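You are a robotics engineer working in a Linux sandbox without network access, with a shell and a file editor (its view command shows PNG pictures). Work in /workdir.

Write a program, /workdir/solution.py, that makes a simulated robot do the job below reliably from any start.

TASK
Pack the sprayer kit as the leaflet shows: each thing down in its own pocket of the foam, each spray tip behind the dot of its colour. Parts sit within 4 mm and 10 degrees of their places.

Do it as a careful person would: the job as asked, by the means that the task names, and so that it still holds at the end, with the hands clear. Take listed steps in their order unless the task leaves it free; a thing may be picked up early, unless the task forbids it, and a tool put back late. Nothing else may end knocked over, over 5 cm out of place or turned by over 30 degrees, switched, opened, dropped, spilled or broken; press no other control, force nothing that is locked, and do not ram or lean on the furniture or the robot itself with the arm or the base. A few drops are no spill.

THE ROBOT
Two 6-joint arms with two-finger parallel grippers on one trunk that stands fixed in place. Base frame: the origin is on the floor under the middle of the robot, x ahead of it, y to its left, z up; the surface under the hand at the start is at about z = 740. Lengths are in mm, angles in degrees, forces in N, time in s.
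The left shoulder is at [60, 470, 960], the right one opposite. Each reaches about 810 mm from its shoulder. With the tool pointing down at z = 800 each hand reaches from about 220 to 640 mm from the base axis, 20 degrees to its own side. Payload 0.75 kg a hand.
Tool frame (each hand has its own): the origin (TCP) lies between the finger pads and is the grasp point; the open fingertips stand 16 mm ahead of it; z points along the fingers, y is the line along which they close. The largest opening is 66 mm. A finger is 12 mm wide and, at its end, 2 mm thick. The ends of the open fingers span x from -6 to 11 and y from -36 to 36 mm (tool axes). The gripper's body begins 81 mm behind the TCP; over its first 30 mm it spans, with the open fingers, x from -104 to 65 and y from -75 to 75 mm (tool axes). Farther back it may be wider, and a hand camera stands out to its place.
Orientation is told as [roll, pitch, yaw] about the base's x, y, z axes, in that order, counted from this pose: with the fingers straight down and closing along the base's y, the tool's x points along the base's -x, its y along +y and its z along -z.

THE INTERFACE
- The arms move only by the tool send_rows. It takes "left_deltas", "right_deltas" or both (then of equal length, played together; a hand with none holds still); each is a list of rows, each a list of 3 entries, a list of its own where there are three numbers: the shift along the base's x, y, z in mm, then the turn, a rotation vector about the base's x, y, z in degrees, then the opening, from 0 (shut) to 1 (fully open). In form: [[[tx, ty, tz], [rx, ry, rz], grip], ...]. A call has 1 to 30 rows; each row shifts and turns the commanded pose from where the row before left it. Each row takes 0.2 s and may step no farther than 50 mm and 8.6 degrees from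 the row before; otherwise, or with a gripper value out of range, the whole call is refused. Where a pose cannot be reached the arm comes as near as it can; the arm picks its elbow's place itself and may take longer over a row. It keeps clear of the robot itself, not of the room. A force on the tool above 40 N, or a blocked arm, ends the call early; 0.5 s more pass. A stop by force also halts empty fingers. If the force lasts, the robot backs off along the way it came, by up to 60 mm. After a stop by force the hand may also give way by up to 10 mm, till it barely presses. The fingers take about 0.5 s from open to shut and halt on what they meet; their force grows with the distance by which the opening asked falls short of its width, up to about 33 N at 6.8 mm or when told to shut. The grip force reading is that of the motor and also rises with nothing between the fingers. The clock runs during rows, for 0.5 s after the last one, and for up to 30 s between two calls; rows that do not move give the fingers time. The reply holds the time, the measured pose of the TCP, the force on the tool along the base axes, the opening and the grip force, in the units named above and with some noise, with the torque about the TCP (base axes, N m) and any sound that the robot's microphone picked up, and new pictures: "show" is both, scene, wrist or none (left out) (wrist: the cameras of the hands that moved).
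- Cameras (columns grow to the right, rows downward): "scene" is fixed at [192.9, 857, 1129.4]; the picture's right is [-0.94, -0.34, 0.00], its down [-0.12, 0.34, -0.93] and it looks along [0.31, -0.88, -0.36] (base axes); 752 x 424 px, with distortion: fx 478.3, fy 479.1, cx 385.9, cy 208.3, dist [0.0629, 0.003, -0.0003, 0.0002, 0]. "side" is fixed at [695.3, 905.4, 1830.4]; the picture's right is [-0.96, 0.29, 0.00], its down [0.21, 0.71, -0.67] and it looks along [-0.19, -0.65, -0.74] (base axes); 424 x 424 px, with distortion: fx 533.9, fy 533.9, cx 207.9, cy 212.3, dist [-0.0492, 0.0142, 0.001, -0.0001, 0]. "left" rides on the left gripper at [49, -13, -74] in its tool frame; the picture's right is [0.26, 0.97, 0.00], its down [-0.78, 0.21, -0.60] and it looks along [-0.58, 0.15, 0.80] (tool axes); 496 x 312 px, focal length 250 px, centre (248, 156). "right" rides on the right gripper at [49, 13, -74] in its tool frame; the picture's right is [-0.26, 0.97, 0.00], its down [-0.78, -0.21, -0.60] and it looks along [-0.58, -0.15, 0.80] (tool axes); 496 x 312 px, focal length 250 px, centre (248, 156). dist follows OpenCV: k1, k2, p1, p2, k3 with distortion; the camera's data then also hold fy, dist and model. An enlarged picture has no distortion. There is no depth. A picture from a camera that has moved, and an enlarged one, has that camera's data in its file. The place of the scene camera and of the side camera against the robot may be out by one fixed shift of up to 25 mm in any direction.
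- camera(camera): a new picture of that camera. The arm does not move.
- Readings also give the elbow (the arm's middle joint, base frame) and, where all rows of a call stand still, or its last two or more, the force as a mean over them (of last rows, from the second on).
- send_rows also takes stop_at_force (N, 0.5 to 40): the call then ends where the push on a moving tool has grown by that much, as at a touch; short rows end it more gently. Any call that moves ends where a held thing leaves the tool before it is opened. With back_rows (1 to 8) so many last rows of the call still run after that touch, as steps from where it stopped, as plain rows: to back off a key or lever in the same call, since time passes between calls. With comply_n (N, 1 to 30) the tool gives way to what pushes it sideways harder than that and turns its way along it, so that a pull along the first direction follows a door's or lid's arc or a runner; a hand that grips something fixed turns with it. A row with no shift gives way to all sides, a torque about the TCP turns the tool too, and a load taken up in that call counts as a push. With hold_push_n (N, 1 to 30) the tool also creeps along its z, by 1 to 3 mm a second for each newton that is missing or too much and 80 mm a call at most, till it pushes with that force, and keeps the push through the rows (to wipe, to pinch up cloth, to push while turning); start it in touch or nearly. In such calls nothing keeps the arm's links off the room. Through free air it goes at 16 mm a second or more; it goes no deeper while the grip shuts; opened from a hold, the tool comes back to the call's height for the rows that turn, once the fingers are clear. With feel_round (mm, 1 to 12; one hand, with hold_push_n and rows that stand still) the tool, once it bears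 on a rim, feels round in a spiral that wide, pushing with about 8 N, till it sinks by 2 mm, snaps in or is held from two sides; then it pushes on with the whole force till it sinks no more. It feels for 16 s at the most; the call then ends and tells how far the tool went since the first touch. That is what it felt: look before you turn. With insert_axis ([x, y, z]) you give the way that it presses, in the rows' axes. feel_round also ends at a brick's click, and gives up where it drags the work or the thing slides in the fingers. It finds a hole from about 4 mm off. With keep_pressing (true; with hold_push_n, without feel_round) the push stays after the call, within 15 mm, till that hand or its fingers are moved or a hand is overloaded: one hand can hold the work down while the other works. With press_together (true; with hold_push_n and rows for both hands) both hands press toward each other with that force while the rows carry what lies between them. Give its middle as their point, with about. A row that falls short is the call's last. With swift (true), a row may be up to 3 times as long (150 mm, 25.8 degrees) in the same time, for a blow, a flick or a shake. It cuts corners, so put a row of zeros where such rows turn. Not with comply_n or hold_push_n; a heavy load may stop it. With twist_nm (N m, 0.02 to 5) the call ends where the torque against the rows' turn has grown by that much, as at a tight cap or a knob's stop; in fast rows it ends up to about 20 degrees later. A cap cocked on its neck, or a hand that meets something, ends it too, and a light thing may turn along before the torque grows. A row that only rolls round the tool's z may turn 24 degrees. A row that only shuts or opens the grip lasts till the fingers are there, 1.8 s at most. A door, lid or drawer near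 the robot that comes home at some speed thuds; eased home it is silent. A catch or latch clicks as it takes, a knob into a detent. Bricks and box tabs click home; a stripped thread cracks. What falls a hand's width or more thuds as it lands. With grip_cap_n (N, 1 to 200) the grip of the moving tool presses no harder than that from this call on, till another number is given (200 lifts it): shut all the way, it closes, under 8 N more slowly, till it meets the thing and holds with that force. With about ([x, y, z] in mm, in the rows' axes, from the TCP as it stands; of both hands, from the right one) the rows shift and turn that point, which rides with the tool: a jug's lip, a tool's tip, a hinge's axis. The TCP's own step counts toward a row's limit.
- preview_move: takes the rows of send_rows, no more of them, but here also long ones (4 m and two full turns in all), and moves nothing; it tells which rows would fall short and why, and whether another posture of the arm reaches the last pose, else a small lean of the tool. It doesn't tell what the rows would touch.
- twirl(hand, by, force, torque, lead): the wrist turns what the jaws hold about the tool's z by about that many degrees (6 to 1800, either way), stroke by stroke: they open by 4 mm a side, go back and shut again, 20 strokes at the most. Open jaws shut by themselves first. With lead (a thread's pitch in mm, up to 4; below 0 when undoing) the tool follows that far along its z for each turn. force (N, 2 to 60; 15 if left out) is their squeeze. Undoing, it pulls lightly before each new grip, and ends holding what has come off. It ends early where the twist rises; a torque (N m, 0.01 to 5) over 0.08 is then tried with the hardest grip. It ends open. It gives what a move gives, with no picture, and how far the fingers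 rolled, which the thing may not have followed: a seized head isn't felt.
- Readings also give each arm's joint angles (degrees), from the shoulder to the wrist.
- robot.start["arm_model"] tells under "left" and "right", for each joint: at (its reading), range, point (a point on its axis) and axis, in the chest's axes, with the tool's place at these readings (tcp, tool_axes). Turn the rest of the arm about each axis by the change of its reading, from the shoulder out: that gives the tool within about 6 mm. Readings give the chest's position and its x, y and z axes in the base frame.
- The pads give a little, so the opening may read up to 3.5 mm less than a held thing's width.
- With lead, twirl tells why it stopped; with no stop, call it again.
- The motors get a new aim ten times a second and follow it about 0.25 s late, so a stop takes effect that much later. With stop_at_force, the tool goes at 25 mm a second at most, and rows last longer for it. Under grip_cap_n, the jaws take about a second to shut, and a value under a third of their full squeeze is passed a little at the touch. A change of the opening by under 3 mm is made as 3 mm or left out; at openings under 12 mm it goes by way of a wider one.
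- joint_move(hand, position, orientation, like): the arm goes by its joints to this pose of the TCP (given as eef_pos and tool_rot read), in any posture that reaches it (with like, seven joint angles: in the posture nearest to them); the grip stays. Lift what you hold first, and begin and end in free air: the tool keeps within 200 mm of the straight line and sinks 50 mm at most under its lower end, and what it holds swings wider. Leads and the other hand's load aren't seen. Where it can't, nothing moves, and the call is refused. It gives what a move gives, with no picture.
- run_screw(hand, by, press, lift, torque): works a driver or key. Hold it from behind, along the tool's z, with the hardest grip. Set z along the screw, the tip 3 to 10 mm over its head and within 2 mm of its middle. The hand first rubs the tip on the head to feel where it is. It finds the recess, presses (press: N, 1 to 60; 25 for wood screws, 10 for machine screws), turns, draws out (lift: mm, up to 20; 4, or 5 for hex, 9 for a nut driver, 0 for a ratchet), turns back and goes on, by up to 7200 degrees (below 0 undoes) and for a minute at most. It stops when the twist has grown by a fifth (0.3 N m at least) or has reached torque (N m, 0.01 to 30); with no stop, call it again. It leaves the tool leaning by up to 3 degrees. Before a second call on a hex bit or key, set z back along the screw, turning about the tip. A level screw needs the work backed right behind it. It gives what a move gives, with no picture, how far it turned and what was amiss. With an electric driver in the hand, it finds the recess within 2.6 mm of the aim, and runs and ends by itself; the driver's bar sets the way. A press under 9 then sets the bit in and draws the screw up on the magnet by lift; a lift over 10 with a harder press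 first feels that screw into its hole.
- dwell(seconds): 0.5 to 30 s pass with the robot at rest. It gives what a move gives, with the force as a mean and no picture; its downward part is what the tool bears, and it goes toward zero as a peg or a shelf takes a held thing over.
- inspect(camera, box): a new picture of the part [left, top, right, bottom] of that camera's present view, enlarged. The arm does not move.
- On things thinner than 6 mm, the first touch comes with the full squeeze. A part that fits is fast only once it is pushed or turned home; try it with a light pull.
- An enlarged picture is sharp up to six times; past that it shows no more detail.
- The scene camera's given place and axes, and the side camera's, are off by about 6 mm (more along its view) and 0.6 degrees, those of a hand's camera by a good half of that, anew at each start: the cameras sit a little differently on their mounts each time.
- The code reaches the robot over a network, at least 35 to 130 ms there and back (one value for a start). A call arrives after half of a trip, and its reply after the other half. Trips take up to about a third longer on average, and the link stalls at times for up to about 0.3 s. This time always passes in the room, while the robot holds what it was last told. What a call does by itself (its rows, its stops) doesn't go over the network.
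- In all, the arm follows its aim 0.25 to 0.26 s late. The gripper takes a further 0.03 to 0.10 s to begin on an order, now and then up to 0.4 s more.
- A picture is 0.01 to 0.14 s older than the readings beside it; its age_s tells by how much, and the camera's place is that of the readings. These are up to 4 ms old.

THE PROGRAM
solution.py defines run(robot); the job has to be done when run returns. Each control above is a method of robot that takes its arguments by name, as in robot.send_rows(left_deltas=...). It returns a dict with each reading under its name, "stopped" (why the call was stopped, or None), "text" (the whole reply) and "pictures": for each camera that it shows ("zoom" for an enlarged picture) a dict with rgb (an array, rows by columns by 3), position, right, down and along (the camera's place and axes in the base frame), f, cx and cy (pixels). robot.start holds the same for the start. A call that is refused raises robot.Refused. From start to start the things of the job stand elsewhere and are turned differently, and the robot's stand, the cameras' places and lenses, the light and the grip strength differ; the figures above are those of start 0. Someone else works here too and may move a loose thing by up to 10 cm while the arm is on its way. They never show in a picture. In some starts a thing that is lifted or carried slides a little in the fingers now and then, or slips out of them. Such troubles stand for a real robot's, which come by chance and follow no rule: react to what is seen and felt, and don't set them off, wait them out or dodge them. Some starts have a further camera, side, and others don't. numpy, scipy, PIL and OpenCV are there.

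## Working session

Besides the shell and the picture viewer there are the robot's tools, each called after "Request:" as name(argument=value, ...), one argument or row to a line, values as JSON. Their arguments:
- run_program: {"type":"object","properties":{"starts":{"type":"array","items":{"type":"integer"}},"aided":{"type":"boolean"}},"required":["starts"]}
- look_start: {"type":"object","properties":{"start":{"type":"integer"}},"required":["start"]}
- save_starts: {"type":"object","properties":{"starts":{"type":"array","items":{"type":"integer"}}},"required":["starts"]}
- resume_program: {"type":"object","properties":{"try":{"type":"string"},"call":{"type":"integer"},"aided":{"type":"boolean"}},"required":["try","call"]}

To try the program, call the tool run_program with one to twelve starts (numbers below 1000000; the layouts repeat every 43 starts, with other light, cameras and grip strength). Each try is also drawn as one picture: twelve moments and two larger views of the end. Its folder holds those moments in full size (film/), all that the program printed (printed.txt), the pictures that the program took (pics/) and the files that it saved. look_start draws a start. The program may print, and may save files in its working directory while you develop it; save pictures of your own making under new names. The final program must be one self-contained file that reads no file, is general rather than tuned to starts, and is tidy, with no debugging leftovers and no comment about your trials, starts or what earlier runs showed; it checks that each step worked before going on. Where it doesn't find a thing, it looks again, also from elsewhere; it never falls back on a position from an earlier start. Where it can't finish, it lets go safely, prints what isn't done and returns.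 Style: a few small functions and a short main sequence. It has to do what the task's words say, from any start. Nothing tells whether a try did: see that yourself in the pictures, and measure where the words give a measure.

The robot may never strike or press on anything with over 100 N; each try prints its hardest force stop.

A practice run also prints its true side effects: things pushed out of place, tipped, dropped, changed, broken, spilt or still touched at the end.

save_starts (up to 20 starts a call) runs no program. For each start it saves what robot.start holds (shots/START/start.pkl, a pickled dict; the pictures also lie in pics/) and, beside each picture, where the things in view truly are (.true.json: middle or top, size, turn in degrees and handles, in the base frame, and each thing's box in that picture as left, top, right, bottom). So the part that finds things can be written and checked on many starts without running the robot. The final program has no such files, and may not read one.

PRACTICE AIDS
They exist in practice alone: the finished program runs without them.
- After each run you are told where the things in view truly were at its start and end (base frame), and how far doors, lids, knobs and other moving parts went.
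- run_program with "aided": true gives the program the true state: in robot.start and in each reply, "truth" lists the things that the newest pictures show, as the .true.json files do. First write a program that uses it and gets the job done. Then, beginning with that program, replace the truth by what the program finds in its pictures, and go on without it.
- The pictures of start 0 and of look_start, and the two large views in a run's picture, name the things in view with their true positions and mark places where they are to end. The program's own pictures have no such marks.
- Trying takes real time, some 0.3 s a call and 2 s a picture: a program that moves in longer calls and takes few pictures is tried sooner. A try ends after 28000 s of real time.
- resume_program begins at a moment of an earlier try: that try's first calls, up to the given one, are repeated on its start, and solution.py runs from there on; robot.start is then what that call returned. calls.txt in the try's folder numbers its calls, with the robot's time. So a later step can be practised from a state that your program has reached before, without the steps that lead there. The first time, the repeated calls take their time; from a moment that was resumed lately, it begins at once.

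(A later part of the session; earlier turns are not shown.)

```bash
cd /workdir; ls; wc -l dev/m[0-9]_*.py; cat dev/m0_head.py dev/m1_arm.py dev/m2_shapes.py dev/m3_kit.py
```

```text
build.sh
dev
mont.py
old
pics
runs
shots
solution.py
start0
tmp
   67 dev/m0_head.py
  137 dev/m1_arm.py
  116 dev/m2_shapes.py
  176 dev/m3_kit.py
  173 dev/m4_vision.py
   80 dev/m5_motion.py
  266 dev/m6_bench.py
  114 dev/m7_find.py
  165 dev/m8_plan.py
  344 dev/m9_work.py
 1638 total
"""Pack the sprayer kit as its leaflet shows. Lengths are in mm, angles in degrees."""
import functools
import itertools

import cv2
import numpy as np
from scipy.optimize import least_squares
from scipy.spatial import ConvexHull
from scipy.spatial.transform import Rotation

TABLE = 740.0
UP = np.array([0.0, 0.0, 1.0])
inv, norm = np.linalg.inv, np.linalg.norm


class Trouble(Exception):
    """A step did not work."""


# ---------------------------------------------------------------- poses, as 4 x 4 matrices

def pose(shift=(0, 0, 0), turn=(0, 0, 0)):
    """The pose with this origin and this rotation vector."""
    m = np.eye(4)
    m[:3, :3], m[:3, 3] = cv2.Rodrigues(np.radians(np.array(turn, float)))[0], shift
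    return m


def turn_of(m):
    return Rotation.from_matrix(m[..., :3, :3]).as_rotvec(degrees=True)


def tilt(m):
    """How far the z axis of a pose leans from the vertical."""
    return np.degrees(np.arccos(np.clip(m[..., 2, 2], -1, 1)))


def spin(degrees):
    return pose(turn=(0, 0, degrees))


def about(point, turn):
    return pose(point, turn) @ pose(-np.array(point))


def raised(m, height):
    return pose((0, 0, height)) @ m


def levelled(m):
    """The pose with the same origin and the same heading of its y axis, and with z straight up."""
    return pose(m[:3, 3], (0, 0, np.degrees(np.arctan2(-m[0, 1], m[1, 1]))))


def carry(m, points):
    """The points, given in the frame m, in the frame that m is given in."""
    return np.asarray(points, float) @ m[..., :3, :3].swapaxes(-1, -2) + m[..., None, :3, 3]


def unit(v):
    return v / np.maximum(norm(v, axis=-1, keepdims=True), 1e-9)


def grid(*axes):
    """All combinations of the values on these axes."""
    return np.stack(np.meshgrid(*axes, indexing="ij"), -1).astype(float)


# ---------------------------------------------------------------- the arms

SHOULDER = {"left": np.array([60.0, 470, 960]), "right": np.array([60.0, -470, 960])}
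UPPER_ARM, FOREARM, HAND = np.array([60.0, 0, 300]), 300.0, 199.7
FINGERS_DOWN = pose(turn=(0, 180, 0))
OPEN = 66.0


def tool_pose(side, q):
    """Forward kinematics."""
    upper = pose(SHOULDER[side], (0, 0, q[0])) @ pose(turn=(0, q[1], 0))
    fore = upper @ pose(UPPER_ARM, (0, q[2], 0)) @ spin(q[3])
    return fore @ pose((0, 0, FOREARM), (0, q[4], 0)) @ pose((0, 0, HAND), (0, 0, q[5]))


def joints_for(side, tool):
    """Inverse kinematics for one pose or many; NaN where the arm is too short."""
    x, y, z = np.moveaxis(tool[..., :3, 3] - HAND * tool[..., :3, 2] - SHOULDER[side], -1, 0)
    a, crook = norm(UPPER_ARM), np.arctan2(UPPER_ARM[0], UPPER_ARM[2])
    with np.errstate(invalid="ignore"):
        bend = np.arccos((x * x + y * y + z * z - a * a - FOREARM ** 2) / (2 * a * FOREARM))
    waist = np.arctan2(y, x)
    lean = np.arctan2(np.hypot(x, y), z) - np.arctan2(FOREARM * np.sin(bend), a + FOREARM * np.cos(bend))
    c, s, cw, sw = np.cos(lean + bend), np.sin(lean + bend), np.cos(waist), np.sin(waist)
    fore = np.moveaxis(np.array([[c * cw, c * sw, -s], [-sw, cw, 0 * c], [s * cw, s * sw, c]]), (0, 1), (-2, -1))
    w = fore @ tool[..., :3, :3]
    wrist = (np.arctan2(w[..., 1, 2], w[..., 0, 2]), np.arccos(np.clip(w[..., 2, 2], -1, 1)),
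             np.arctan2(w[..., 2, 1], -w[..., 2, 0]))
    return np.degrees(np.stack([waist, lean - crook, bend + crook, *wrist], -1))


def joint_path(start, end, arch, shares):
    """Joint angles along the way; arch leans the shoulder back in between, which lifts the hand."""
    return start + np.outer(shares, end - start) + arch * np.outer(np.sin(np.pi * shares) ** 0.7, [0, -1, 0, 0, 1, 0])


def camera_pose(picture):
    axes = np.array([picture["right"], picture["down"], picture["along"]]).T
    return pose(picture["position"], Rotation.from_matrix(axes).as_rotvec(degrees=True))


class Arm:
    """One arm under closed-loop control of its joints.

    The motors' aim has to lead each joint by its sag and, while it moves, by its friction.
    The true arm differs from its readings by constant errors, which calibration finds."""

    FRICTION = np.array([0.08, 0.92, 0.36, 0.1, 0.22, 0.08])
    CLOSE_ENOUGH = np.array([0.04, 0.05, 0.06, 0.15, 0.12, 0.3])

    def __init__(self, robot, side):
        self.robot, self.side = robot, side
        self.read(robot.start)
        self.mount = inv(tool_pose(side, self.q)) @ camera_pose(robot.start["pictures"][side])
        self.set_errors(np.zeros(17))
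        self.aim, self.sag, self.opening, self.load = self.q, np.zeros(6), OPEN, None
        self.table_colour, self.snags, self.adrift = 255 * TABLE_GREEN, [], False

    def set_errors(self, errors):
        """Six joint offsets, the shift and turn of the lens, the shift and tilt of the arm's foot."""
        self.offsets, self.lens = errors[:6], self.mount @ pose(errors[6:9], errors[9:12])
        self.foot = pose(errors[12:15]) @ about(SHOULDER[self.side], (*errors[15:], 0))

    def read(self, reply):
        turn = Rotation.from_euler("xyz", reply[self.side + "_tool_rot"], degrees=True).as_rotvec(degrees=True)
        self.q = joints_for(self.side, pose(reply[self.side + "_eef_pos"], turn) @ FINGERS_DOWN)
        self.width, self.posture = reply[self.side + "_width"], reply[self.side + "_joint angles"]
        self.time = reply["time_s"]

    @property
    def tool(self):
        return self.tool_at(self.q)

    def tool_at(self, q):
        return self.foot @ tool_pose(self.side, q + self.offsets)

    def joints(self, tool):
        return joints_for(self.side, inv(self.foot) @ tool) - self.offsets

    def strain(self, tool):
        """A cost that rises toward the joints' limits, the singular postures, and those in which the arm got stuck."""
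        low, high = np.array([-120, -70, 32, -110, 8, -170]), np.array([120, 66, 168, 110, 118, 170])
        q = self.joints(tool)
        room = np.nan_to_num(np.minimum(q - low, high - q), nan=-99)
        snagged = sum(25 * (abs(q - snag).max(-1) < 12) for snag in self.snags)
        return snagged + (np.maximum(1 - room / [10, 10, 25, 40, 25, 15], 0) ** 2 * 5 + 1000 * (room < 0)).sum(-1)

    def send(self, aims, **options):
        """Play these motor aims, one row each unless the step is too long for one."""
        if np.isnan(aims).any():
            raise Trouble(f"the {self.side} arm is at full stretch")
        rows, last = [], tool_pose(self.side, self.aim)
        for aim in aims:
            this = tool_pose(self.side, aim)
            shift, turn = (this - last)[:3, 3], turn_of(this @ inv(last))
            n = int(max(norm(shift) / 48, norm(turn) / 8.4)) + 1
            rows += [[(shift / n).tolist(), (turn / n).round(6).tolist(), self.opening / OPEN]] * n
            last = this
        for first in range(0, len(rows), 30):
            reply = self.robot.send_rows(**{self.side + "_deltas": rows[first:first + 30]}, **options)
            self.read(reply)
            if reply["stopped"] or "out of reach" in reply["text"]:
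                self.aim, self.adrift = self.q if reply["stopped"] else self.q + self.sag, not reply["stopped"]
                self.snags.append(self.q)
                raise Trouble(f"the {self.side} arm was stopped: {reply['stopped'] or 'it cannot get there'}")
        self.aim = aims[-1]

    def step(self, target, arch=0):
        """One smooth move of the joints, arched upward if asked; what it falls short by corrects the next one."""
        if np.isnan(target).any():
            raise Trouble(f"the {self.side} arm cannot reach that far")
        way = target - self.q
        push = np.sign(way) * (abs(way) > self.CLOSE_ENOUGH)
        n = int(np.sqrt(np.max(abs(way) * [1, 1, 1, 0.6, 0.6, 0.4]) + 2 * arch) * 2.5) + 1
        shares = 0.5 - 0.5 * np.cos(np.minimum(np.arange(1, n + 2) / n, 1) * np.pi)
        self.send(joint_path(self.q, target, arch, shares) + self.sag + push * self.FRICTION)
        self.sag = np.clip(self.sag + (target - self.q) * np.where(abs(way) > 2, 1, 0.4 * abs(push)), -5, 5)

    def nudge(self, shift, rows=1):
        """Shift the aim without turning it, which is the arm's steadiest small move."""
        shift = (tool_pose(self.side, self.joints(pose(shift) @ self.tool)) - tool_pose(self.side, self.q))[:3, 3]
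        aim = tool_pose(self.side, self.aim)
        self.send([joints_for(self.side, pose(shift * share) @ aim) for share in np.arange(1, rows + 1) / rows])

    def set_opening(self, opening, **options):
        self.opening = float(np.clip(opening, 0, OPEN))
        self.send([self.aim] * 3, **options)

    def jump(self, q):
        """Let the robot find its own way to these angles; after it, the aim is known exactly."""
        tool = tool_pose(self.side, q)
        angles = Rotation.from_matrix((tool @ FINGERS_DOWN)[:3, :3]).as_euler("xyz", degrees=True)
        self.read(self.robot.joint_move(hand=self.side, position=tool[:3, 3].tolist(), orientation=angles.tolist(),
                                        like=list(self.posture)))
        self.aim, self.sag, self.adrift = q, q - self.q, False


# ---------------------------------------------------------------- shapes

# Weights on red, green and blue whose sum drops from a thing of that colour to what lies around it.
CONTRAST = {"red": (1, -1, 0), "orange": (1, -0.3, -0.7), "yellow": (0.8, 0.2, -1), "green": (0, 0.9, -1.5),
            "blue": (-0.6, -0.4, 1), "purple": (0.5, -1, 0.5), "white": (0.9, -0.8, 0.5), "grey": (0.9, -1, 0.5),
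            "black": (0.65, -1.3, 0.45), "light": (0.33, 0.34, 0.33), "dark": (-0.33, -0.34, -0.33)}
# Hue, its tolerance, and the ranges of saturation and value, with the table's green taken as TABLE_GREEN.
TABLE_GREEN = np.array([72, 108, 86], np.float32) / 255
SHADES = {"table": (143, 22, 0.18, 0.55, 0.1, 0.8), "red": (-3, 17, 0.4, 1, 0.15, 9), "orange": (28, 13, 0.42, 1, 0.3, 9),
          "yellow": (54, 12, 0.5, 1, 0.25, 9), "green": (117, 18, 0.44, 1, 0.15, 9), "blue": (207, 25, 0.3, 1, 0.12, 9),
          "purple": (270, 32, 0.18, 1, 0.2, 9), "white": (0, 180, 0, 0.18, 0.5, 9), "grey": (0, 180, 0, 0.17, 0.24, 0.8),
          "black": (0, 180, 0, 0.22, 0, 0.36), "foam": (0, 180, 0, 0.2, 0.08, 0.55),
          "light": (0, 180, 0, 0.4, 0.25, 9)}


class Solid:
    """A convex body of one colour."""

    def __init__(self, colour, points):
        hull = ConvexHull(points)
        self.colour, self.points = colour, hull.points[hull.vertices]
        self.planes, self.facets = np.unique(hull.equations.round(4), axis=0), hull.points[hull.simplices]
        self.cloud = np.vstack([self.points, self.skin(np.ptp(self.points, axis=0).max() / 12)])

    def entry(self, eye, points, margin=0.0):
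        """Where the rays from the eye (0) through the points (1) enter the body; infinite if they miss it."""
        rate = (points - eye) @ self.planes[:, :3].T
        with np.errstate(divide="ignore", invalid="ignore"):
            t = (margin - self.planes[:, 3] - self.planes[:, :3] @ eye) / rate
        enter, leave = np.where(rate < 0, t, 0).max(1), np.where(rate >= 0, t, np.inf).min(1)
        return np.where(enter < leave, enter, np.inf)

    def skin(self, spacing):
        """Points all over the surface, about this far apart."""
        n = int(norm(self.facets - np.roll(self.facets, 1, 1), axis=2).max() / spacing) + 2
        shares = np.array([(a, b, n - a - b) for a in range(n + 1) for b in range(n + 1 - a)]) / n
        points = np.vstack([self.points, *(shares @ self.facets)])
        return points[np.unique((points / spacing).round(), axis=0, return_index=True)[1]]


class Mark:
    """The anticlockwise outline of a flat patch that faces up; a sunk one is the floor of a round well this deep."""

    def __init__(self, colour, points, sunk=0.0):
        self.colour, self.points, self.sunk = colour, np.array(points, float), sunk


def ring(radius, z, x=0.0, y=0.0, n=40):
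    a = np.arange(n) * 2 * np.pi / n
    return np.c_[x + radius * np.cos(a), y + radius * np.sin(a), np.full(n, z)]


def lathe(*profile):
    """Points of a body of revolution about z, from (radius, z) pairs."""
    return np.vstack([ring(r, z) for r, z in profile])


def rectangle(x0, x1, y0, y1, z):
    return np.array([(x0, y0, z), (x1, y0, z), (x1, y1, z), (x0, y1, z)], float)


def block(x0, x1, y0, y1, z0, z1, round_by=0.0):
    """Points of a box with rounded edges."""
    low, high = np.array([x0, y0, z0]) + round_by, np.array([x1, y1, z1]) - round_by
    ways = unit(np.array(list(itertools.product((1e-6, 1), repeat=3))[1:]))
    return np.vstack([np.where(np.array(s) > 0, high, low) + round_by * ways * s
                      for s in itertools.product((-1, 1), repeat=3)])


def oval(a, b, z, power):
    """Between an ellipse (power 1) and a rectangle (power 0)."""
    circle = ring(1, 0, n=32)
    return np.sign(circle) * abs(circle) ** power * [a, b, 0] + [0, 0, z]


def along_x(points, z, y=0.0):
    """Lay a shape down so that its z axis runs along x."""
    return carry(pose((0, y, z), (0, 90, 0)), points)


def along_y(points, z, x=0.0):
    return carry(pose((x, 0, z), (-90, 0, 0)), points)


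def sample(outline, spacing):
    """Points along a closed outline, and its direction at each."""
    edges = np.roll(outline, -1, 0) - outline
    lengths = norm(edges, axis=1) + 1e-9
    ends = np.cumsum(lengths)
    count = max(int(ends[-1] / spacing), 10)
    at = (np.arange(count) + 0.5) * ends[-1] / count
    i = np.searchsorted(ends, at)
    return outline[i] + edges[i] * (1 - (ends[i] - at) / lengths[i])[:, None], unit(edges[i])


FINGERTIP = 16.5
FINGER = Solid("black", np.vstack([rectangle(-w, w, inner, outer, z) for w, inner, outer, z in (
    (6, 0, 2.5, FINGERTIP), (24, 2.5, 21, -40), (28, 3, 24, -50), (20, 3, 25, -81))]))
FINGER_SKIN = FINGER.skin(6)
HAND_SKIN = np.vstack([Solid("black", points).skin(16) for points in (
    block(-17, 17, -75, 75, -100, -81), block(-45, 32, -32, 32, -135, -100), block(25, 65, -28, 28, -100, -72),
    np.vstack([rectangle(-108, -45, -23, 23, -97), rectangle(-128, -45, -23, 23, -145)]),
    block(-28, 28, -28, 28, -230, -135))])


def fingers(tool, opening):
    """The two fingers, as (pose, solid) pairs."""
    return [(tool @ spin(a) @ pose((0, opening / 2, 0)), FINGER) for a in (0, 180)]


def finger_skin(opening):
    """Points all over both fingers, in the tool's frame; for one opening or many."""
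    one = FINGER_SKIN + np.multiply.outer(opening, [[0, 0.5, 0]])
    return np.concatenate([one, one * [1, -1, 1]], -2)


# ---------------------------------------------------------------- the kit

FOAM, RIM = 37.0, 64.0
TIP_COLOURS, TIPS_X, DOTS_Y = ("red", "green", "grey"), (94, 124, 154), -36.5
SAME = np.eye(4)
ANY_SPIN = [spin(a) for a in range(0, 360, 15)]
UPRIGHT, ROLLED, TOPPLED, FLIPPED, REVERSED = (0, 0, 0), (90, 0, 0), (0, 90, 0), (0, 180, 0), (0, 0, 180)


class Thing:
    """Something rigid. Its pose is None until it is found.

    twins are the turns that leave it the same; rests are those in which it can lie, the usual one first."""

    def __init__(self, name, solids, grips=(), marks=(), twins=(SAME,), rests=(UPRIGHT,), spacing=1.5):
        self.name, self.solids, self.grips, self.marks = name, solids, grips, list(marks)
        self.twins, self.spacing, self.pose, self.mirages = np.array(twins), spacing, None, []
        self.points = np.vstack([solid.points for solid in solids])
        self.skin = np.vstack([solid.skin(8) for solid in solids])
        self.middle = (self.points.min(0) + self.points.max(0)) / 2
        self.radius = norm(self.points - self.middle, axis=1).max()
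        turned = [pose(turn=turn) @ pose(-self.middle) for turn in rests]
        self.rests = [raised(m, -carry(m, self.points)[:, 2].min()) for m in turned]

    @property
    def place(self):
        return carry(self.pose, [self.middle])[0]


class Part(Thing):
    """A thing to pack. seat is its place in the box; lookalikes are turns that only a close look can tell.

    It is set in lead mm toward the box's y, and is surely in its pocket from leeway mm above its seat on."""

    def __init__(self, name, seat, *shape, squeeze=200, lookalikes=(), lead=0, leeway=None, **more):
        super().__init__(name, *shape, **more)
        self.seat, self.depth, self.squeeze, self.lead = pose(seat), FOAM - seat[2], squeeze, lead
        self.leeway = leeway or max(0.45 * self.depth, self.depth - 12)
        self.lookalikes = [about(self.middle, turn) for turn in lookalikes]
        self.last_place, self.doubtful, self.checked = np.array([450, 0, TABLE]), False, False
        self.tries = 0

    def lose(self, message):
        self.last_place, self.pose = self.place, None
        raise Trouble(f"the {self.name} {message}")


class Grip:
    """A pose of the tool in a thing's frame, the thing's width there, and how unwelcome it is."""

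    def __init__(self, tool, width, cost=0.0):
        self.tool, self.width, self.cost = tool, width, cost


def pinches(point, width, depth, yaws, cost=0.0, steepest=50):
    """Grips that close on this point at every pitch; the fingertips end depth below it."""
    grips = []
    for yaw, pitch in itertools.product(yaws, range(-steepest, steepest + 1, 5)):
        bite = max((depth - 6 * abs(np.sin(np.radians(pitch)))) / np.cos(np.radians(pitch)), 1.5)
        tool = pose(point) @ spin(yaw) @ pose(turn=(0, 180 + pitch, 0)) @ pose((0, 0, bite - FINGERTIP))
        grips.append(Grip(tool, width, cost))
    return grips


def turned_about(height, turn, grips):
    """These grips, turned about the point at this height in a thing."""
    return [Grip(about((0, 0, height), turn) @ grip.tool, grip.width, grip.cost) for grip in grips]


def either_end(height, grips):
    return grips + turned_about(height / 2, FLIPPED, grips)


def sprayer():
    bars = [block(-92.8, -57.5, -92.6, 35, 7, 47, 3), block(-16.5, -2.2, -82, 35, 7, 47, 3),
            block(-80, -12, -92.6, -72.5, 7, 47, 3), block(-80, -8, 12.5, 35, 7, 47, 3)]
    rear = np.vstack([oval(24.5, 31, -111, 0.8), oval(26.4, 32.8, -109, 0.8), oval(26.4, 32.8, 4, 0.8)])
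    front = np.vstack([oval(24.8, 31.2, 4, 0.8), oval(24.7, 30, 110.6, 0.8)])
    body = [along_x(rear, 27, 59.2), along_x(front, 27, 59.2), along_y(lathe((14, 20), (14, 35)), 27, 60)]
    screws = [Mark("dark", ring(3, 47, x, y)) for x, y in ((-82.7, 19), (-9.3, 19.2), (-82.7, -81.5), (-12.8, -81.4))]
    grips = [grip for y in (-5, -25, -45) for grip in pinches((-9.4, y, 37), 14.3, 9, (90, 270), -0.3 * y)]
    return Part("sprayer", (-49.85, 23.3, 10), [Solid("white", points) for points in body + bars], grips, screws,
                rests=[(2.7, 0, 0)], spacing=3, lead=1.5, leeway=4.5)


def bottle(x):
    solids = [Solid("white", block(-22.1, 22.1, -49.2, 31.3, 0, 44.3, 5.8)),
              Solid("blue", along_y(lathe((14.2, 31.3), (14.2, 49)), 22.1))]
    return Part("bottle", (x, -27.8, 15), solids, pinches((0, -6, 32), 44.2, 9, (90, 270)),
                rests=[UPRIGHT, ROLLED], spacing=2.5)


def hank():
    cable = np.vstack([oval(33.5 - inset, 12 - inset, z, 0.81) for inset, z in ((2, 0), (0, 2), (0, 16.4), (2, 18.3))])
    solids = [Solid("black", cable), Solid("white", block(-10, 10, -12, 12, 0, 17.9))]
    return Part("cable hank", (85, -103, 29), solids, pinches((0, 0, 12), 24, 5, (0, 180)),
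                [Mark("light", rectangle(-10, 10, -12, 12, 17.9))], twins=[SAME, spin(180)])


def battery():
    solids = [Solid("purple", along_x(lathe((8.1, -32.5), (9, -31.6), (9, 19)), 9)),
              Solid("red", along_x(lathe((9, 19), (9, 31.6), (8.1, 32.5)), 9))]
    return Part("battery", (-8, -103, 28), solids, pinches((0, 0, 9), 18, 5.3, (0, 180)),
                twins=[about((0, 0, 9), (roll, 0, 0)) for roll in (0, -12, 12, -24, 24)], lookalikes=[REVERSED])


def brush():
    solids = [Solid("orange", block(-45, 21.8, -6.1, 6.1, 0, 16.1, 2.7)),
              Solid("white", block(21.8, 45.1, -5.1, 5.1, 1.2, 15.2, 2))]
    from_the_side = turned_about(8, (-90, 0, 0), pinches((-2, 0, 9), 16.1, 5, (0, 180)))
    return Part("brush", (-110, -103, 30), solids, pinches((-2, 0, 11), 12.2, 5, (0, 180)) + from_the_side,
                rests=[UPRIGHT, ROLLED, (0, -90, 0)], lookalikes=[REVERSED, ROLLED])


def adaptor():
    grips = pinches((0, 0, 32), 25.8, 10, (90,)) + pinches((0, 0, 32), 40, 10, (0,), 1)
    solids = [Solid("black", block(-12.9, 12.9, -20, 20, 0, 42, 2.8)), Solid("white", block(-2.4, 2.4, -6, 6, 41.9, 42.1))]
    return Part("adaptor", (148, 28, 17), solids, either_end(42, grips), [Mark("light", rectangle(-2.5, 2.5, -6.1, 6.1, 42))],
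                twins=[SAME, spin(180)], rests=[UPRIGHT, TOPPLED, ROLLED], lookalikes=[ROLLED, FLIPPED, (-90, 0, 0)])


def cup():
    return Part("cup", (102, 30, 17), [Solid("blue", lathe((18.5, 0), (18.5, 42)))],
                either_end(42, pinches((0, 0, 31), 37, 9, (0,))), [Mark("dark", ring(16.9, 42)), Mark("grey", ring(16.9, 2), 40)],
                twins=ANY_SPIN, rests=[UPRIGHT, TOPPLED], lookalikes=[FLIPPED], squeeze=12)


def funnel():
    """Its last rest is no steady one: set down like that, it rocks upright."""
    solids = [Solid("yellow", lathe((25, 0), (25, 9.8), (6, 26))), Solid("yellow", lathe((6, 26), (5, 44)))]
    return Part("funnel", (125, 88, 18), solids, pinches((0, 0, 36), 11, 7, (0,), steepest=80),
                [Mark("dark", ring(3.8, 44))], twins=ANY_SPIN, rests=[UPRIGHT, (0, 120.3, 0), (0, 30, 0)], squeeze=15)


def tip(colour, x):
    return Part(f"{colour} tip", (x, -18, 24.5), [Solid(colour, lathe((8.95, 0), (8.95, 23.7), (5, 30.7)))],
                either_end(30.7, pinches((0, 0, 19), 17.9, 6, (0,))),
                [Mark("light", ring(5, 30.7)), Mark("dark", ring(1.55, 30.7))],
                twins=ANY_SPIN, rests=[UPRIGHT, TOPPLED], lookalikes=[FLIPPED], spacing=1)


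def spare_filter(x):
    solids = [Solid("orange", lathe((7.9, 0), (8.7, 0.8), (8.7, 31.2), (7.9, 32)))]
    solids += [Solid("light", lathe((9, z), (9, z + 3.5))) for z in (2, 26.5)]
    return Part("filter", (x, -62, 24), solids, pinches((0, 0, 21), 18, 7, (0,)), spacing=1, rests=[UPRIGHT, TOPPLED],
                twins=ANY_SPIN + [about((0, 0, 16), FLIPPED) @ turn for turn in ANY_SPIN])


def pockets():
    """The pockets' outlines in the box's frame: x runs to the right as the leaflet shows it, y to the sprayer."""
    outlines = [[(-163.1, 49.1), (-144.3, 49.1), (-144.3, -70.3), (-50.5, -70.3), (-50.5, 49.1), (-6.3, 49.1),
                 (-6.3, 37.2), (26.3, 37.2), (26.3, 49.1), (63.4, 49.1), (63.4, 116.9), (-163.1, 116.9)]]
    outlines += [[(x - 23, -78), (x + 23, -78), (x + 23, 4), (x + 15.3, 4), (x + 15.3, 22.4), (x - 15.3, 22.4),
                  (x - 15.3, 4), (x - 23, 4)] for x in (-12, 50)]
    slots = [(-110, -103, 46, 7), (-8, -103, 33.5, 10), (85, -103, 35, 13), (148, 28, 14, 21)]
    holes = [(125, 88, 25.95), (102, 30, 19.45), (105, -62, 9.82), (145, -62, 9.82)] + [(x, -18, 9.82) for x in TIPS_X]
    return ([np.c_[outline, np.full(len(outline), FOAM)] for outline in outlines]
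            + [rectangle(x - a, x + a, y - b, y + b, FOAM) for x, y, a, b in slots]
            + [ring(r, FOAM, x, y) for x, y, r in holes])


def kit_box():
    walls = [block(-179, -176, -134, 134, 0, RIM), block(176, 179, -134, 134, 0, RIM),
             block(-179, 179, -134, -131, 0, RIM), block(-179, 179, 131, 134, 0, RIM)]
    solids = [Solid("foam", block(-176, 176, -131, 131, 0, FOAM))] + [Solid("light", wall) for wall in walls]
    outlines = pockets() + [rectangle(-176, 176, -130.9, 130.9, height) for height in (FOAM, RIM)]
    spots = [(x, y, 0) for x in range(-150, 151, 30) for y in (-132.5, 132.5)]
    spots += [(x, y, 90) for y in range(-105, 106, 30) for x in (-177.5, 177.5)]
    grips = [grip for x, y, yaw in spots for grip in pinches((x, y, RIM - 8), 3, 8, (yaw, yaw + 180), steepest=30)]
    return Thing("box", solids, grips, [Mark("dark", outline) for outline in outlines], spacing=4)


def board():
    return Thing("board", [Solid("grey", block(-110, 110, -52.5, 52.5, 0, 8))], spacing=4)
```

```bash
cd /workdir; cat dev/m4_vision.py dev/m5_motion.py
```

```text
# ---------------------------------------------------------------- fitting shapes to pictures

class View:
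    """A picture from a hand's camera. Its pose follows from the arm's readings and latest calibration."""

    def __init__(self, arm, picture):
        self.arm, self.q, self.opening, self.offset = arm, arm.q, arm.width, SAME
        self.rgb = cv2.GaussianBlur(picture["rgb"].astype(np.float32), (0, 0), 0.7)
        self.size = np.array(self.rgb.shape[1::-1])
        self.focal, self.middle = picture["f"], np.array([picture["cx"], picture["cy"]]) - 0.5
        hue, saturation, value = cv2.split(cv2.cvtColor(self.rgb, cv2.COLOR_RGB2HSV))
        table = (abs(hue - 141) < 33) & (saturation > 0.2) & (saturation < 0.55) & (value > 40)
        if table.mean() > 0.03:
            arm.table_colour = np.median(self.rgb[table], 0)
        self.gain = TABLE_GREEN / arm.table_colour

    @property
    def tool(self):
        return self.offset @ self.arm.tool_at(self.q)

    @property
    def camera(self):
        return self.tool @ self.arm.lens

    def project(self, seen):
        """Pixels of points given in the camera's frame."""
        return seen[..., :2] / np.maximum(seen[..., 2:], 1) * self.focal + self.middle

    def colours(self, pixels):
        pixels = pixels.astype(np.float32)
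        return cv2.remap(self.rgb, pixels[..., 0], pixels[..., 1], cv2.INTER_LINEAR, borderMode=cv2.BORDER_REPLICATE)

    def overhead(self, image, size, height):
        """An image of this view laid on a level plane, in table cells of this size; 0 out of sight."""
        cell = np.array([[0, size, CORNER[0]], [size, 0, CORNER[1]], [0, 0, height], [0, 0, 1]])
        lens = np.array([[self.focal, 0, self.middle[0]], [0, self.focal, self.middle[1]], [0, 0, 1]])
        return cv2.warpPerspective(image.astype(np.float32), lens @ inv(self.camera)[:3] @ cell,
                                   np.ceil(SPAN[::-1] / size).astype(int), flags=cv2.INTER_LINEAR | cv2.WARP_INVERSE_MAP)

    def painted(self, colour, pixels=None):
        """Which pixels, of these or of all, have this colour."""
        hue, tolerance, *ranges = SHADES[colour]
        hsv = cv2.cvtColor((self.rgb if pixels is None else self.colours(pixels)) * self.gain, cv2.COLOR_RGB2HSV)
        within = (hsv[..., 1:] >= ranges[::2]) & (hsv[..., 1:] <= ranges[1::2])
        return within.all(2) & (abs((hsv[..., 0] - hue + 180) % 360 - 180) <= tolerance)

    def covered(self, bodies, grow=5):
        """Which pixels these (pose, solid) pairs take up."""
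        mask, to_camera = np.zeros(self.rgb.shape[:2], np.uint8), inv(self.camera)
        for place, solid in bodies:
            seen = carry(to_camera @ place, solid.cloud)
            if (seen[:, 2] > 4).any():
                outline = cv2.convexHull(self.project(seen[seen[:, 2] > 4]).clip(-3e4, 3e4).astype(np.int32))
                cv2.fillConvexPoly(mask, outline, 1)
        return cv2.dilate(mask, np.ones((grow, grow))) > 0

    def unblocked(self, bodies=()):
        return ~self.covered(fingers(self.tool, self.opening), 11) & ~self.covered(bodies, 3)


def shown_outline(model, shape, eye, pixels):
    """Points on a mark or on a solid's silhouette, with their directions, but for those hidden or seen end on."""
    if isinstance(shape, Mark):
        points, ways = sample(shape.points, model.spacing)
        keep = unit(eye - points)[:, 2] > 0.2
        if shape.sunk:
            mouth = points + (eye - points) * shape.sunk / (eye - points)[:, 2:]
            keep &= norm(mouth[:, :2], axis=1) < norm(points[:, :2], axis=1) - 1.5
        else:
            keep &= np.all([solid.entry(eye, points, -0.5) > 1 for solid in model.solids], 0)
    else:
        corners = cv2.convexHull(pixels.astype(np.float32), clockwise=True, returnPoints=False)[:, 0]
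        points, ways = sample(shape.points[corners], model.spacing)
        keep = abs((ways * unit(eye - points)).sum(1)) < 0.96
        for solid in set(model.solids) - {shape}:
            keep &= solid.entry(eye, points, 0.15) > (1e9 if solid.colour == shape.colour else 1)
    return np.c_[points, ways, np.tile(CONTRAST[shape.colour], (len(points), 1))][keep]


def visible_edges(model, at, view, others):
    """Points on the model's silhouette and marks that the view can show: (points, directions, contrasts)."""
    to_camera = inv(view.camera) @ at
    eye = inv(to_camera)[:3, 3]
    found = np.vstack([shown_outline(model, shape, eye, view.project(carry(to_camera, shape.points)))
                       for shape in model.solids + model.marks if shape.colour in CONTRAST])
    seen = carry(to_camera, found[:, :3])
    pixels = view.project(seen)
    found = found[(seen[:, 2] > 20) & (pixels > 3).all(1) & (pixels < view.size - 4).all(1)]
    for (place, solid), depth in [(f, 1e9) for f in fingers(view.tool, view.opening)] + [(o, 1) for o in others]:
        to_solid = inv(place) @ at
        found = found[solid.entry(carry(to_solid, [eye])[0], carry(to_solid, found[:, :3]), 0.8) > depth]
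    return found[:, :3], found[:, 3:6], found[:, 6:]


def match_edges(model, at, view, others, reach):
    """Look across each visible edge, as far as reach, for its step in colour.

    Gives the edge points and, for each, the plane through the camera in which the step lies.
    The edges of black things count only in front of the table: before the foam they mislead."""
    points, ways, contrasts = visible_edges(model, at, view, others)
    if not len(points):
        return points, np.zeros((0, 4)), np.zeros(0)
    camera = view.camera
    seen = carry(inv(camera) @ at, points)
    pixels = view.project(seen)
    along = unit(view.project(carry(inv(camera) @ at, points + 0.1 * ways)) - pixels)
    out = along[:, ::-1] * [-1, 1]
    pixel = seen[:, 2] / view.focal
    span = np.maximum(reach / pixel, 2)[:, None]
    steps = np.arange(-int(span.max()) - 3, int(span.max()) + 4)
    line = pixels[:, None] + steps[:, None] * out[:, None]
    profile = sum(view.colours(line + side * along[:, None]) for side in (-1.5, 0, 1.5)) / 3
    level = (profile * contrasts[:, None]).sum(2)
    drop = (level[:, :-4] + level[:, 1:-3] - level[:, 3:-1] - level[:, 4:]) / 2
    slope = norm(profile[:, 1:-3] - profile[:, 3:-1], axis=2)
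    strength = np.sqrt(np.maximum(drop, -0.3 * drop) * slope)
    steps, rows = steps[2:-2], np.arange(len(points))
    appeal = np.minimum(strength, 40 + strength / 4) * (1.5 - 0.5 * (steps / span) ** 2) * (abs(steps) <= span)
    if reach > 2:
        tint = (np.log(profile + 20) * contrasts[:, None]).sum(2)
        appeal *= np.clip(abs(tint[:, :-4] - tint[:, 4:]), 0.1, 1)
    best = np.clip(appeal.argmax(1), 1, len(steps) - 2)
    a, b, c = (strength[rows, best + k] for k in (-1, 0, 1))
    hit = pixels + out * (steps[best] + np.clip(0.5 * (a - c) / np.minimum(a - 2 * b + c, -1e-6), -1, 1))[:, None]
    ray = np.c_[(hit - view.middle) / view.focal, np.ones(len(hit))]
    normal = unit(np.cross(ray, np.c_[along, np.zeros(len(hit))])) @ camera[:3, :3].T
    planes = np.c_[normal, -normal @ camera[:3, 3]]
    planes[b < 4] = np.nan
    telling = (contrasts != CONTRAST["black"]).any(1) | view.painted("table", line).any(1)
    return points[telling], planes[telling], pixel[telling]


class Fit:
    """The pose at which a model's edges agree best with some views.

    slack tells how far the guess may be out: three shifts and three turns, in a frame at the model's middle unless
    another is given. A seventh unknown is the glare that makes things look wider or thinner than they are.
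    seen counts the edge points in sight, count those that lie on an edge in the pictures; quality is their share."""

    def __init__(self, model, guess, views, slack, reaches, others=(), frame=None, start=(0,) * 6):
        frame = pose(carry(guess, [model.middle])[0]) if frame is None else frame
        change, prior = np.append(start, 0.0), np.diag(1 / np.square([*slack, 0.5]))

        def changed():
            return frame @ pose(change[:3], change[3:6]) @ inv(frame) @ guess

        for reach in reaches:
            points, planes, pixel = map(np.concatenate, zip(*(
                match_edges(model, changed(), view, others, reach) for view in views)))
            self.seen, ok = len(points), np.isfinite(planes[:, 0])
            points, planes, pixel, blur = points[ok], planes[ok], pixel[ok], np.hypot(0.12, 0.4 * pixel[ok])
            for tolerance in reach / np.array([2, 3, 4, 5]):
                placed, normal = carry(changed(), points), planes[:, :3] @ frame[:3, :3]
                miss = (placed * planes[:, :3]).sum(1) + planes[:, 3] + change[6] * pixel
                slopes = np.c_[normal, np.radians(np.cross(carry(inv(frame), placed) - change[:3], normal)), pixel]
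                weight = 1 / (1 + (miss / np.maximum(tolerance, 2 * blur)) ** 2) ** 2 / blur ** 2
                weighted = slopes.T * weight * min(1, 40 / max(len(miss), 1))
                self.doubt = inv(weighted @ slopes + prior)
                change -= self.doubt @ (weighted @ miss + prior @ change)
        self.pose, self.count = changed(), int((abs(miss) < 3 * blur).sum())
        self.quality, self.change = self.count / max(self.seen, 20), change


def best_fit(model, guess, views, slack, others=(), frame=None):
    """A fit from the guess or, if that is poor, from one of some starts scattered around it."""
    best = Fit(model, guess, views, slack, (4, 2, 1, 1), others, frame)
    for start in np.random.default_rng(0).normal(0, slack, (16, 6)) * np.linspace(0, 1.5, 16)[:, None]:
        if best.quality < 0.87:
            fit = Fit(model, guess, views, slack, (8, 5, 3, 2, 1), others, frame, start)
            best = fit if fit.quality > best.quality + 0.05 else best
    return best


# ---------------------------------------------------------------- moving among things

CORNER, SPAN = np.array([0.0, -850.0]), np.array([900.0, 1700.0])
WALL, DECK = 1500.0, (175, 838)
ROBOT = [(SAME, Solid(None, block(-300, DECK[0], -610, 610, 770, DECK[1])))] + [
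    (pose(shoulder), Solid(None, lathe((radius, -125), (radius, top))))
    for shoulder in SHOULDER.values() for radius, top in ((100, -15), (60, 60))]


def table_cells(size):
    return grid(*(np.arange(low, low + span, size) for low, span in zip(CORNER, SPAN)))


class Terrain:
    """The height of everything over the table, in three layers that keep more and more distance."""

    CELL = 2.0

    def __init__(self, clutter, bodies):
        cells = table_cells(self.CELL)
        top = cv2.resize(clutter.astype(np.float32), cells.shape[1::-1], interpolation=cv2.INTER_NEAREST)
        for place, solid in bodies + ROBOT:
            corners = self.index(carry(place, solid.points))
            patch = tuple(slice(low, high + 1) for low, high in zip(corners.min(0), corners.max(0)))
            under = np.c_[cells[patch].reshape(-1, 2), np.zeros(top[patch].size)]
            sky = carry(inv(place), [under.mean(0) + 1e6 * UP])[0]
            heights = 1e6 * (1 - solid.entry(sky, carry(inv(place), under)))
            top[patch] = np.maximum(top[patch], heights.reshape(top[patch].shape))
        self.layers = np.dstack([top] + [cv2.dilate(top, cv2.getStructuringElement(cv2.MORPH_ELLIPSE, (n, n))) + lift
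                                         for n, lift in ((5, 0), (15, 10))])

    def index(self, points):
        return np.clip((points[..., :2] - CORNER) / self.CELL + 0.5, 0, SPAN / self.CELL - 1).astype(int)

    def depth(self, points):
        """How deep the deepest of each set of points lies in each layer."""
        at = self.index(points)
        return np.maximum(self.layers[at[..., 0], at[..., 1]] - points[..., 2:], 0).max(-2)

    def cost(self, tools, opening):
        """Large where the hand would hit something, small where it would come near, above all to the robot's deck."""
        tips, hand = carry(tools, finger_skin(opening)), carry(tools, HAND_SKIN)
        by_deck = sum(((DECK[0] + 16 - p[..., 0]) * (p[..., 2] < DECK[1] + 10)).max(-1).clip(0) for p in (tips, hand))
        return self.depth(tips) @ [20, 0.5, 0] + self.depth(hand) @ [20, 2, 0.3] + 2 * by_deck


def pose_costs(arm, tools, terrain, opening):
    """The cost of holding each of these tool poses."""
    costs = arm.strain(tools)
    costs[costs < 1000] += terrain.cost(tools[costs < 1000], opening)
    return costs


def travel(arm, tool, terrain):
    """Go to a pose in free air, in an arch over what lies between."""
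    target, shares = arm.joints(tool), np.linspace(0.02, 0.98, 30)
    if arm.strain(tool) >= 1000:
        raise Trouble(f"the {arm.side} arm cannot reach that far")

    def risk(arch):
        tools = np.array([arm.tool_at(q) for q in joint_path(arm.q, target, arch, shares)])
        points = np.vstack([finger_skin(arm.width), HAND_SKIN] + ([carry(arm.load.held, arm.load.skin)] if arm.load else []))
        return (terrain.depth(carry(tools, points) - 12 * UP) @ [10, 3, 1]).sum() + arch

    arm.step(target, min((0, 3, 6, 10, 16, 24, 34), key=risk))
    if arm.adrift:
        arm.jump(target)


VIEWS = np.array([spin(yaw) @ pose(turn=(0, 180 - lean, 0)) @ spin(roll)
                  for lean, yaw in [(0, 0)] + list(itertools.product((14, 28, 42), range(0, 360, 30)))
                  for roll in range(0, 360, 30)])


def viewpoints(arm, target, distance, terrain):
    """Tool poses from which the camera has the target between the fingertips, with their costs."""
    tools = pose(target) @ VIEWS @ pose((0, 0, -distance), (-9, 0, 0)) @ inv(arm.lens)
    return tools, pose_costs(arm, tools, terrain, OPEN) + 30 * (1 + VIEWS[:, 2, 2])
```

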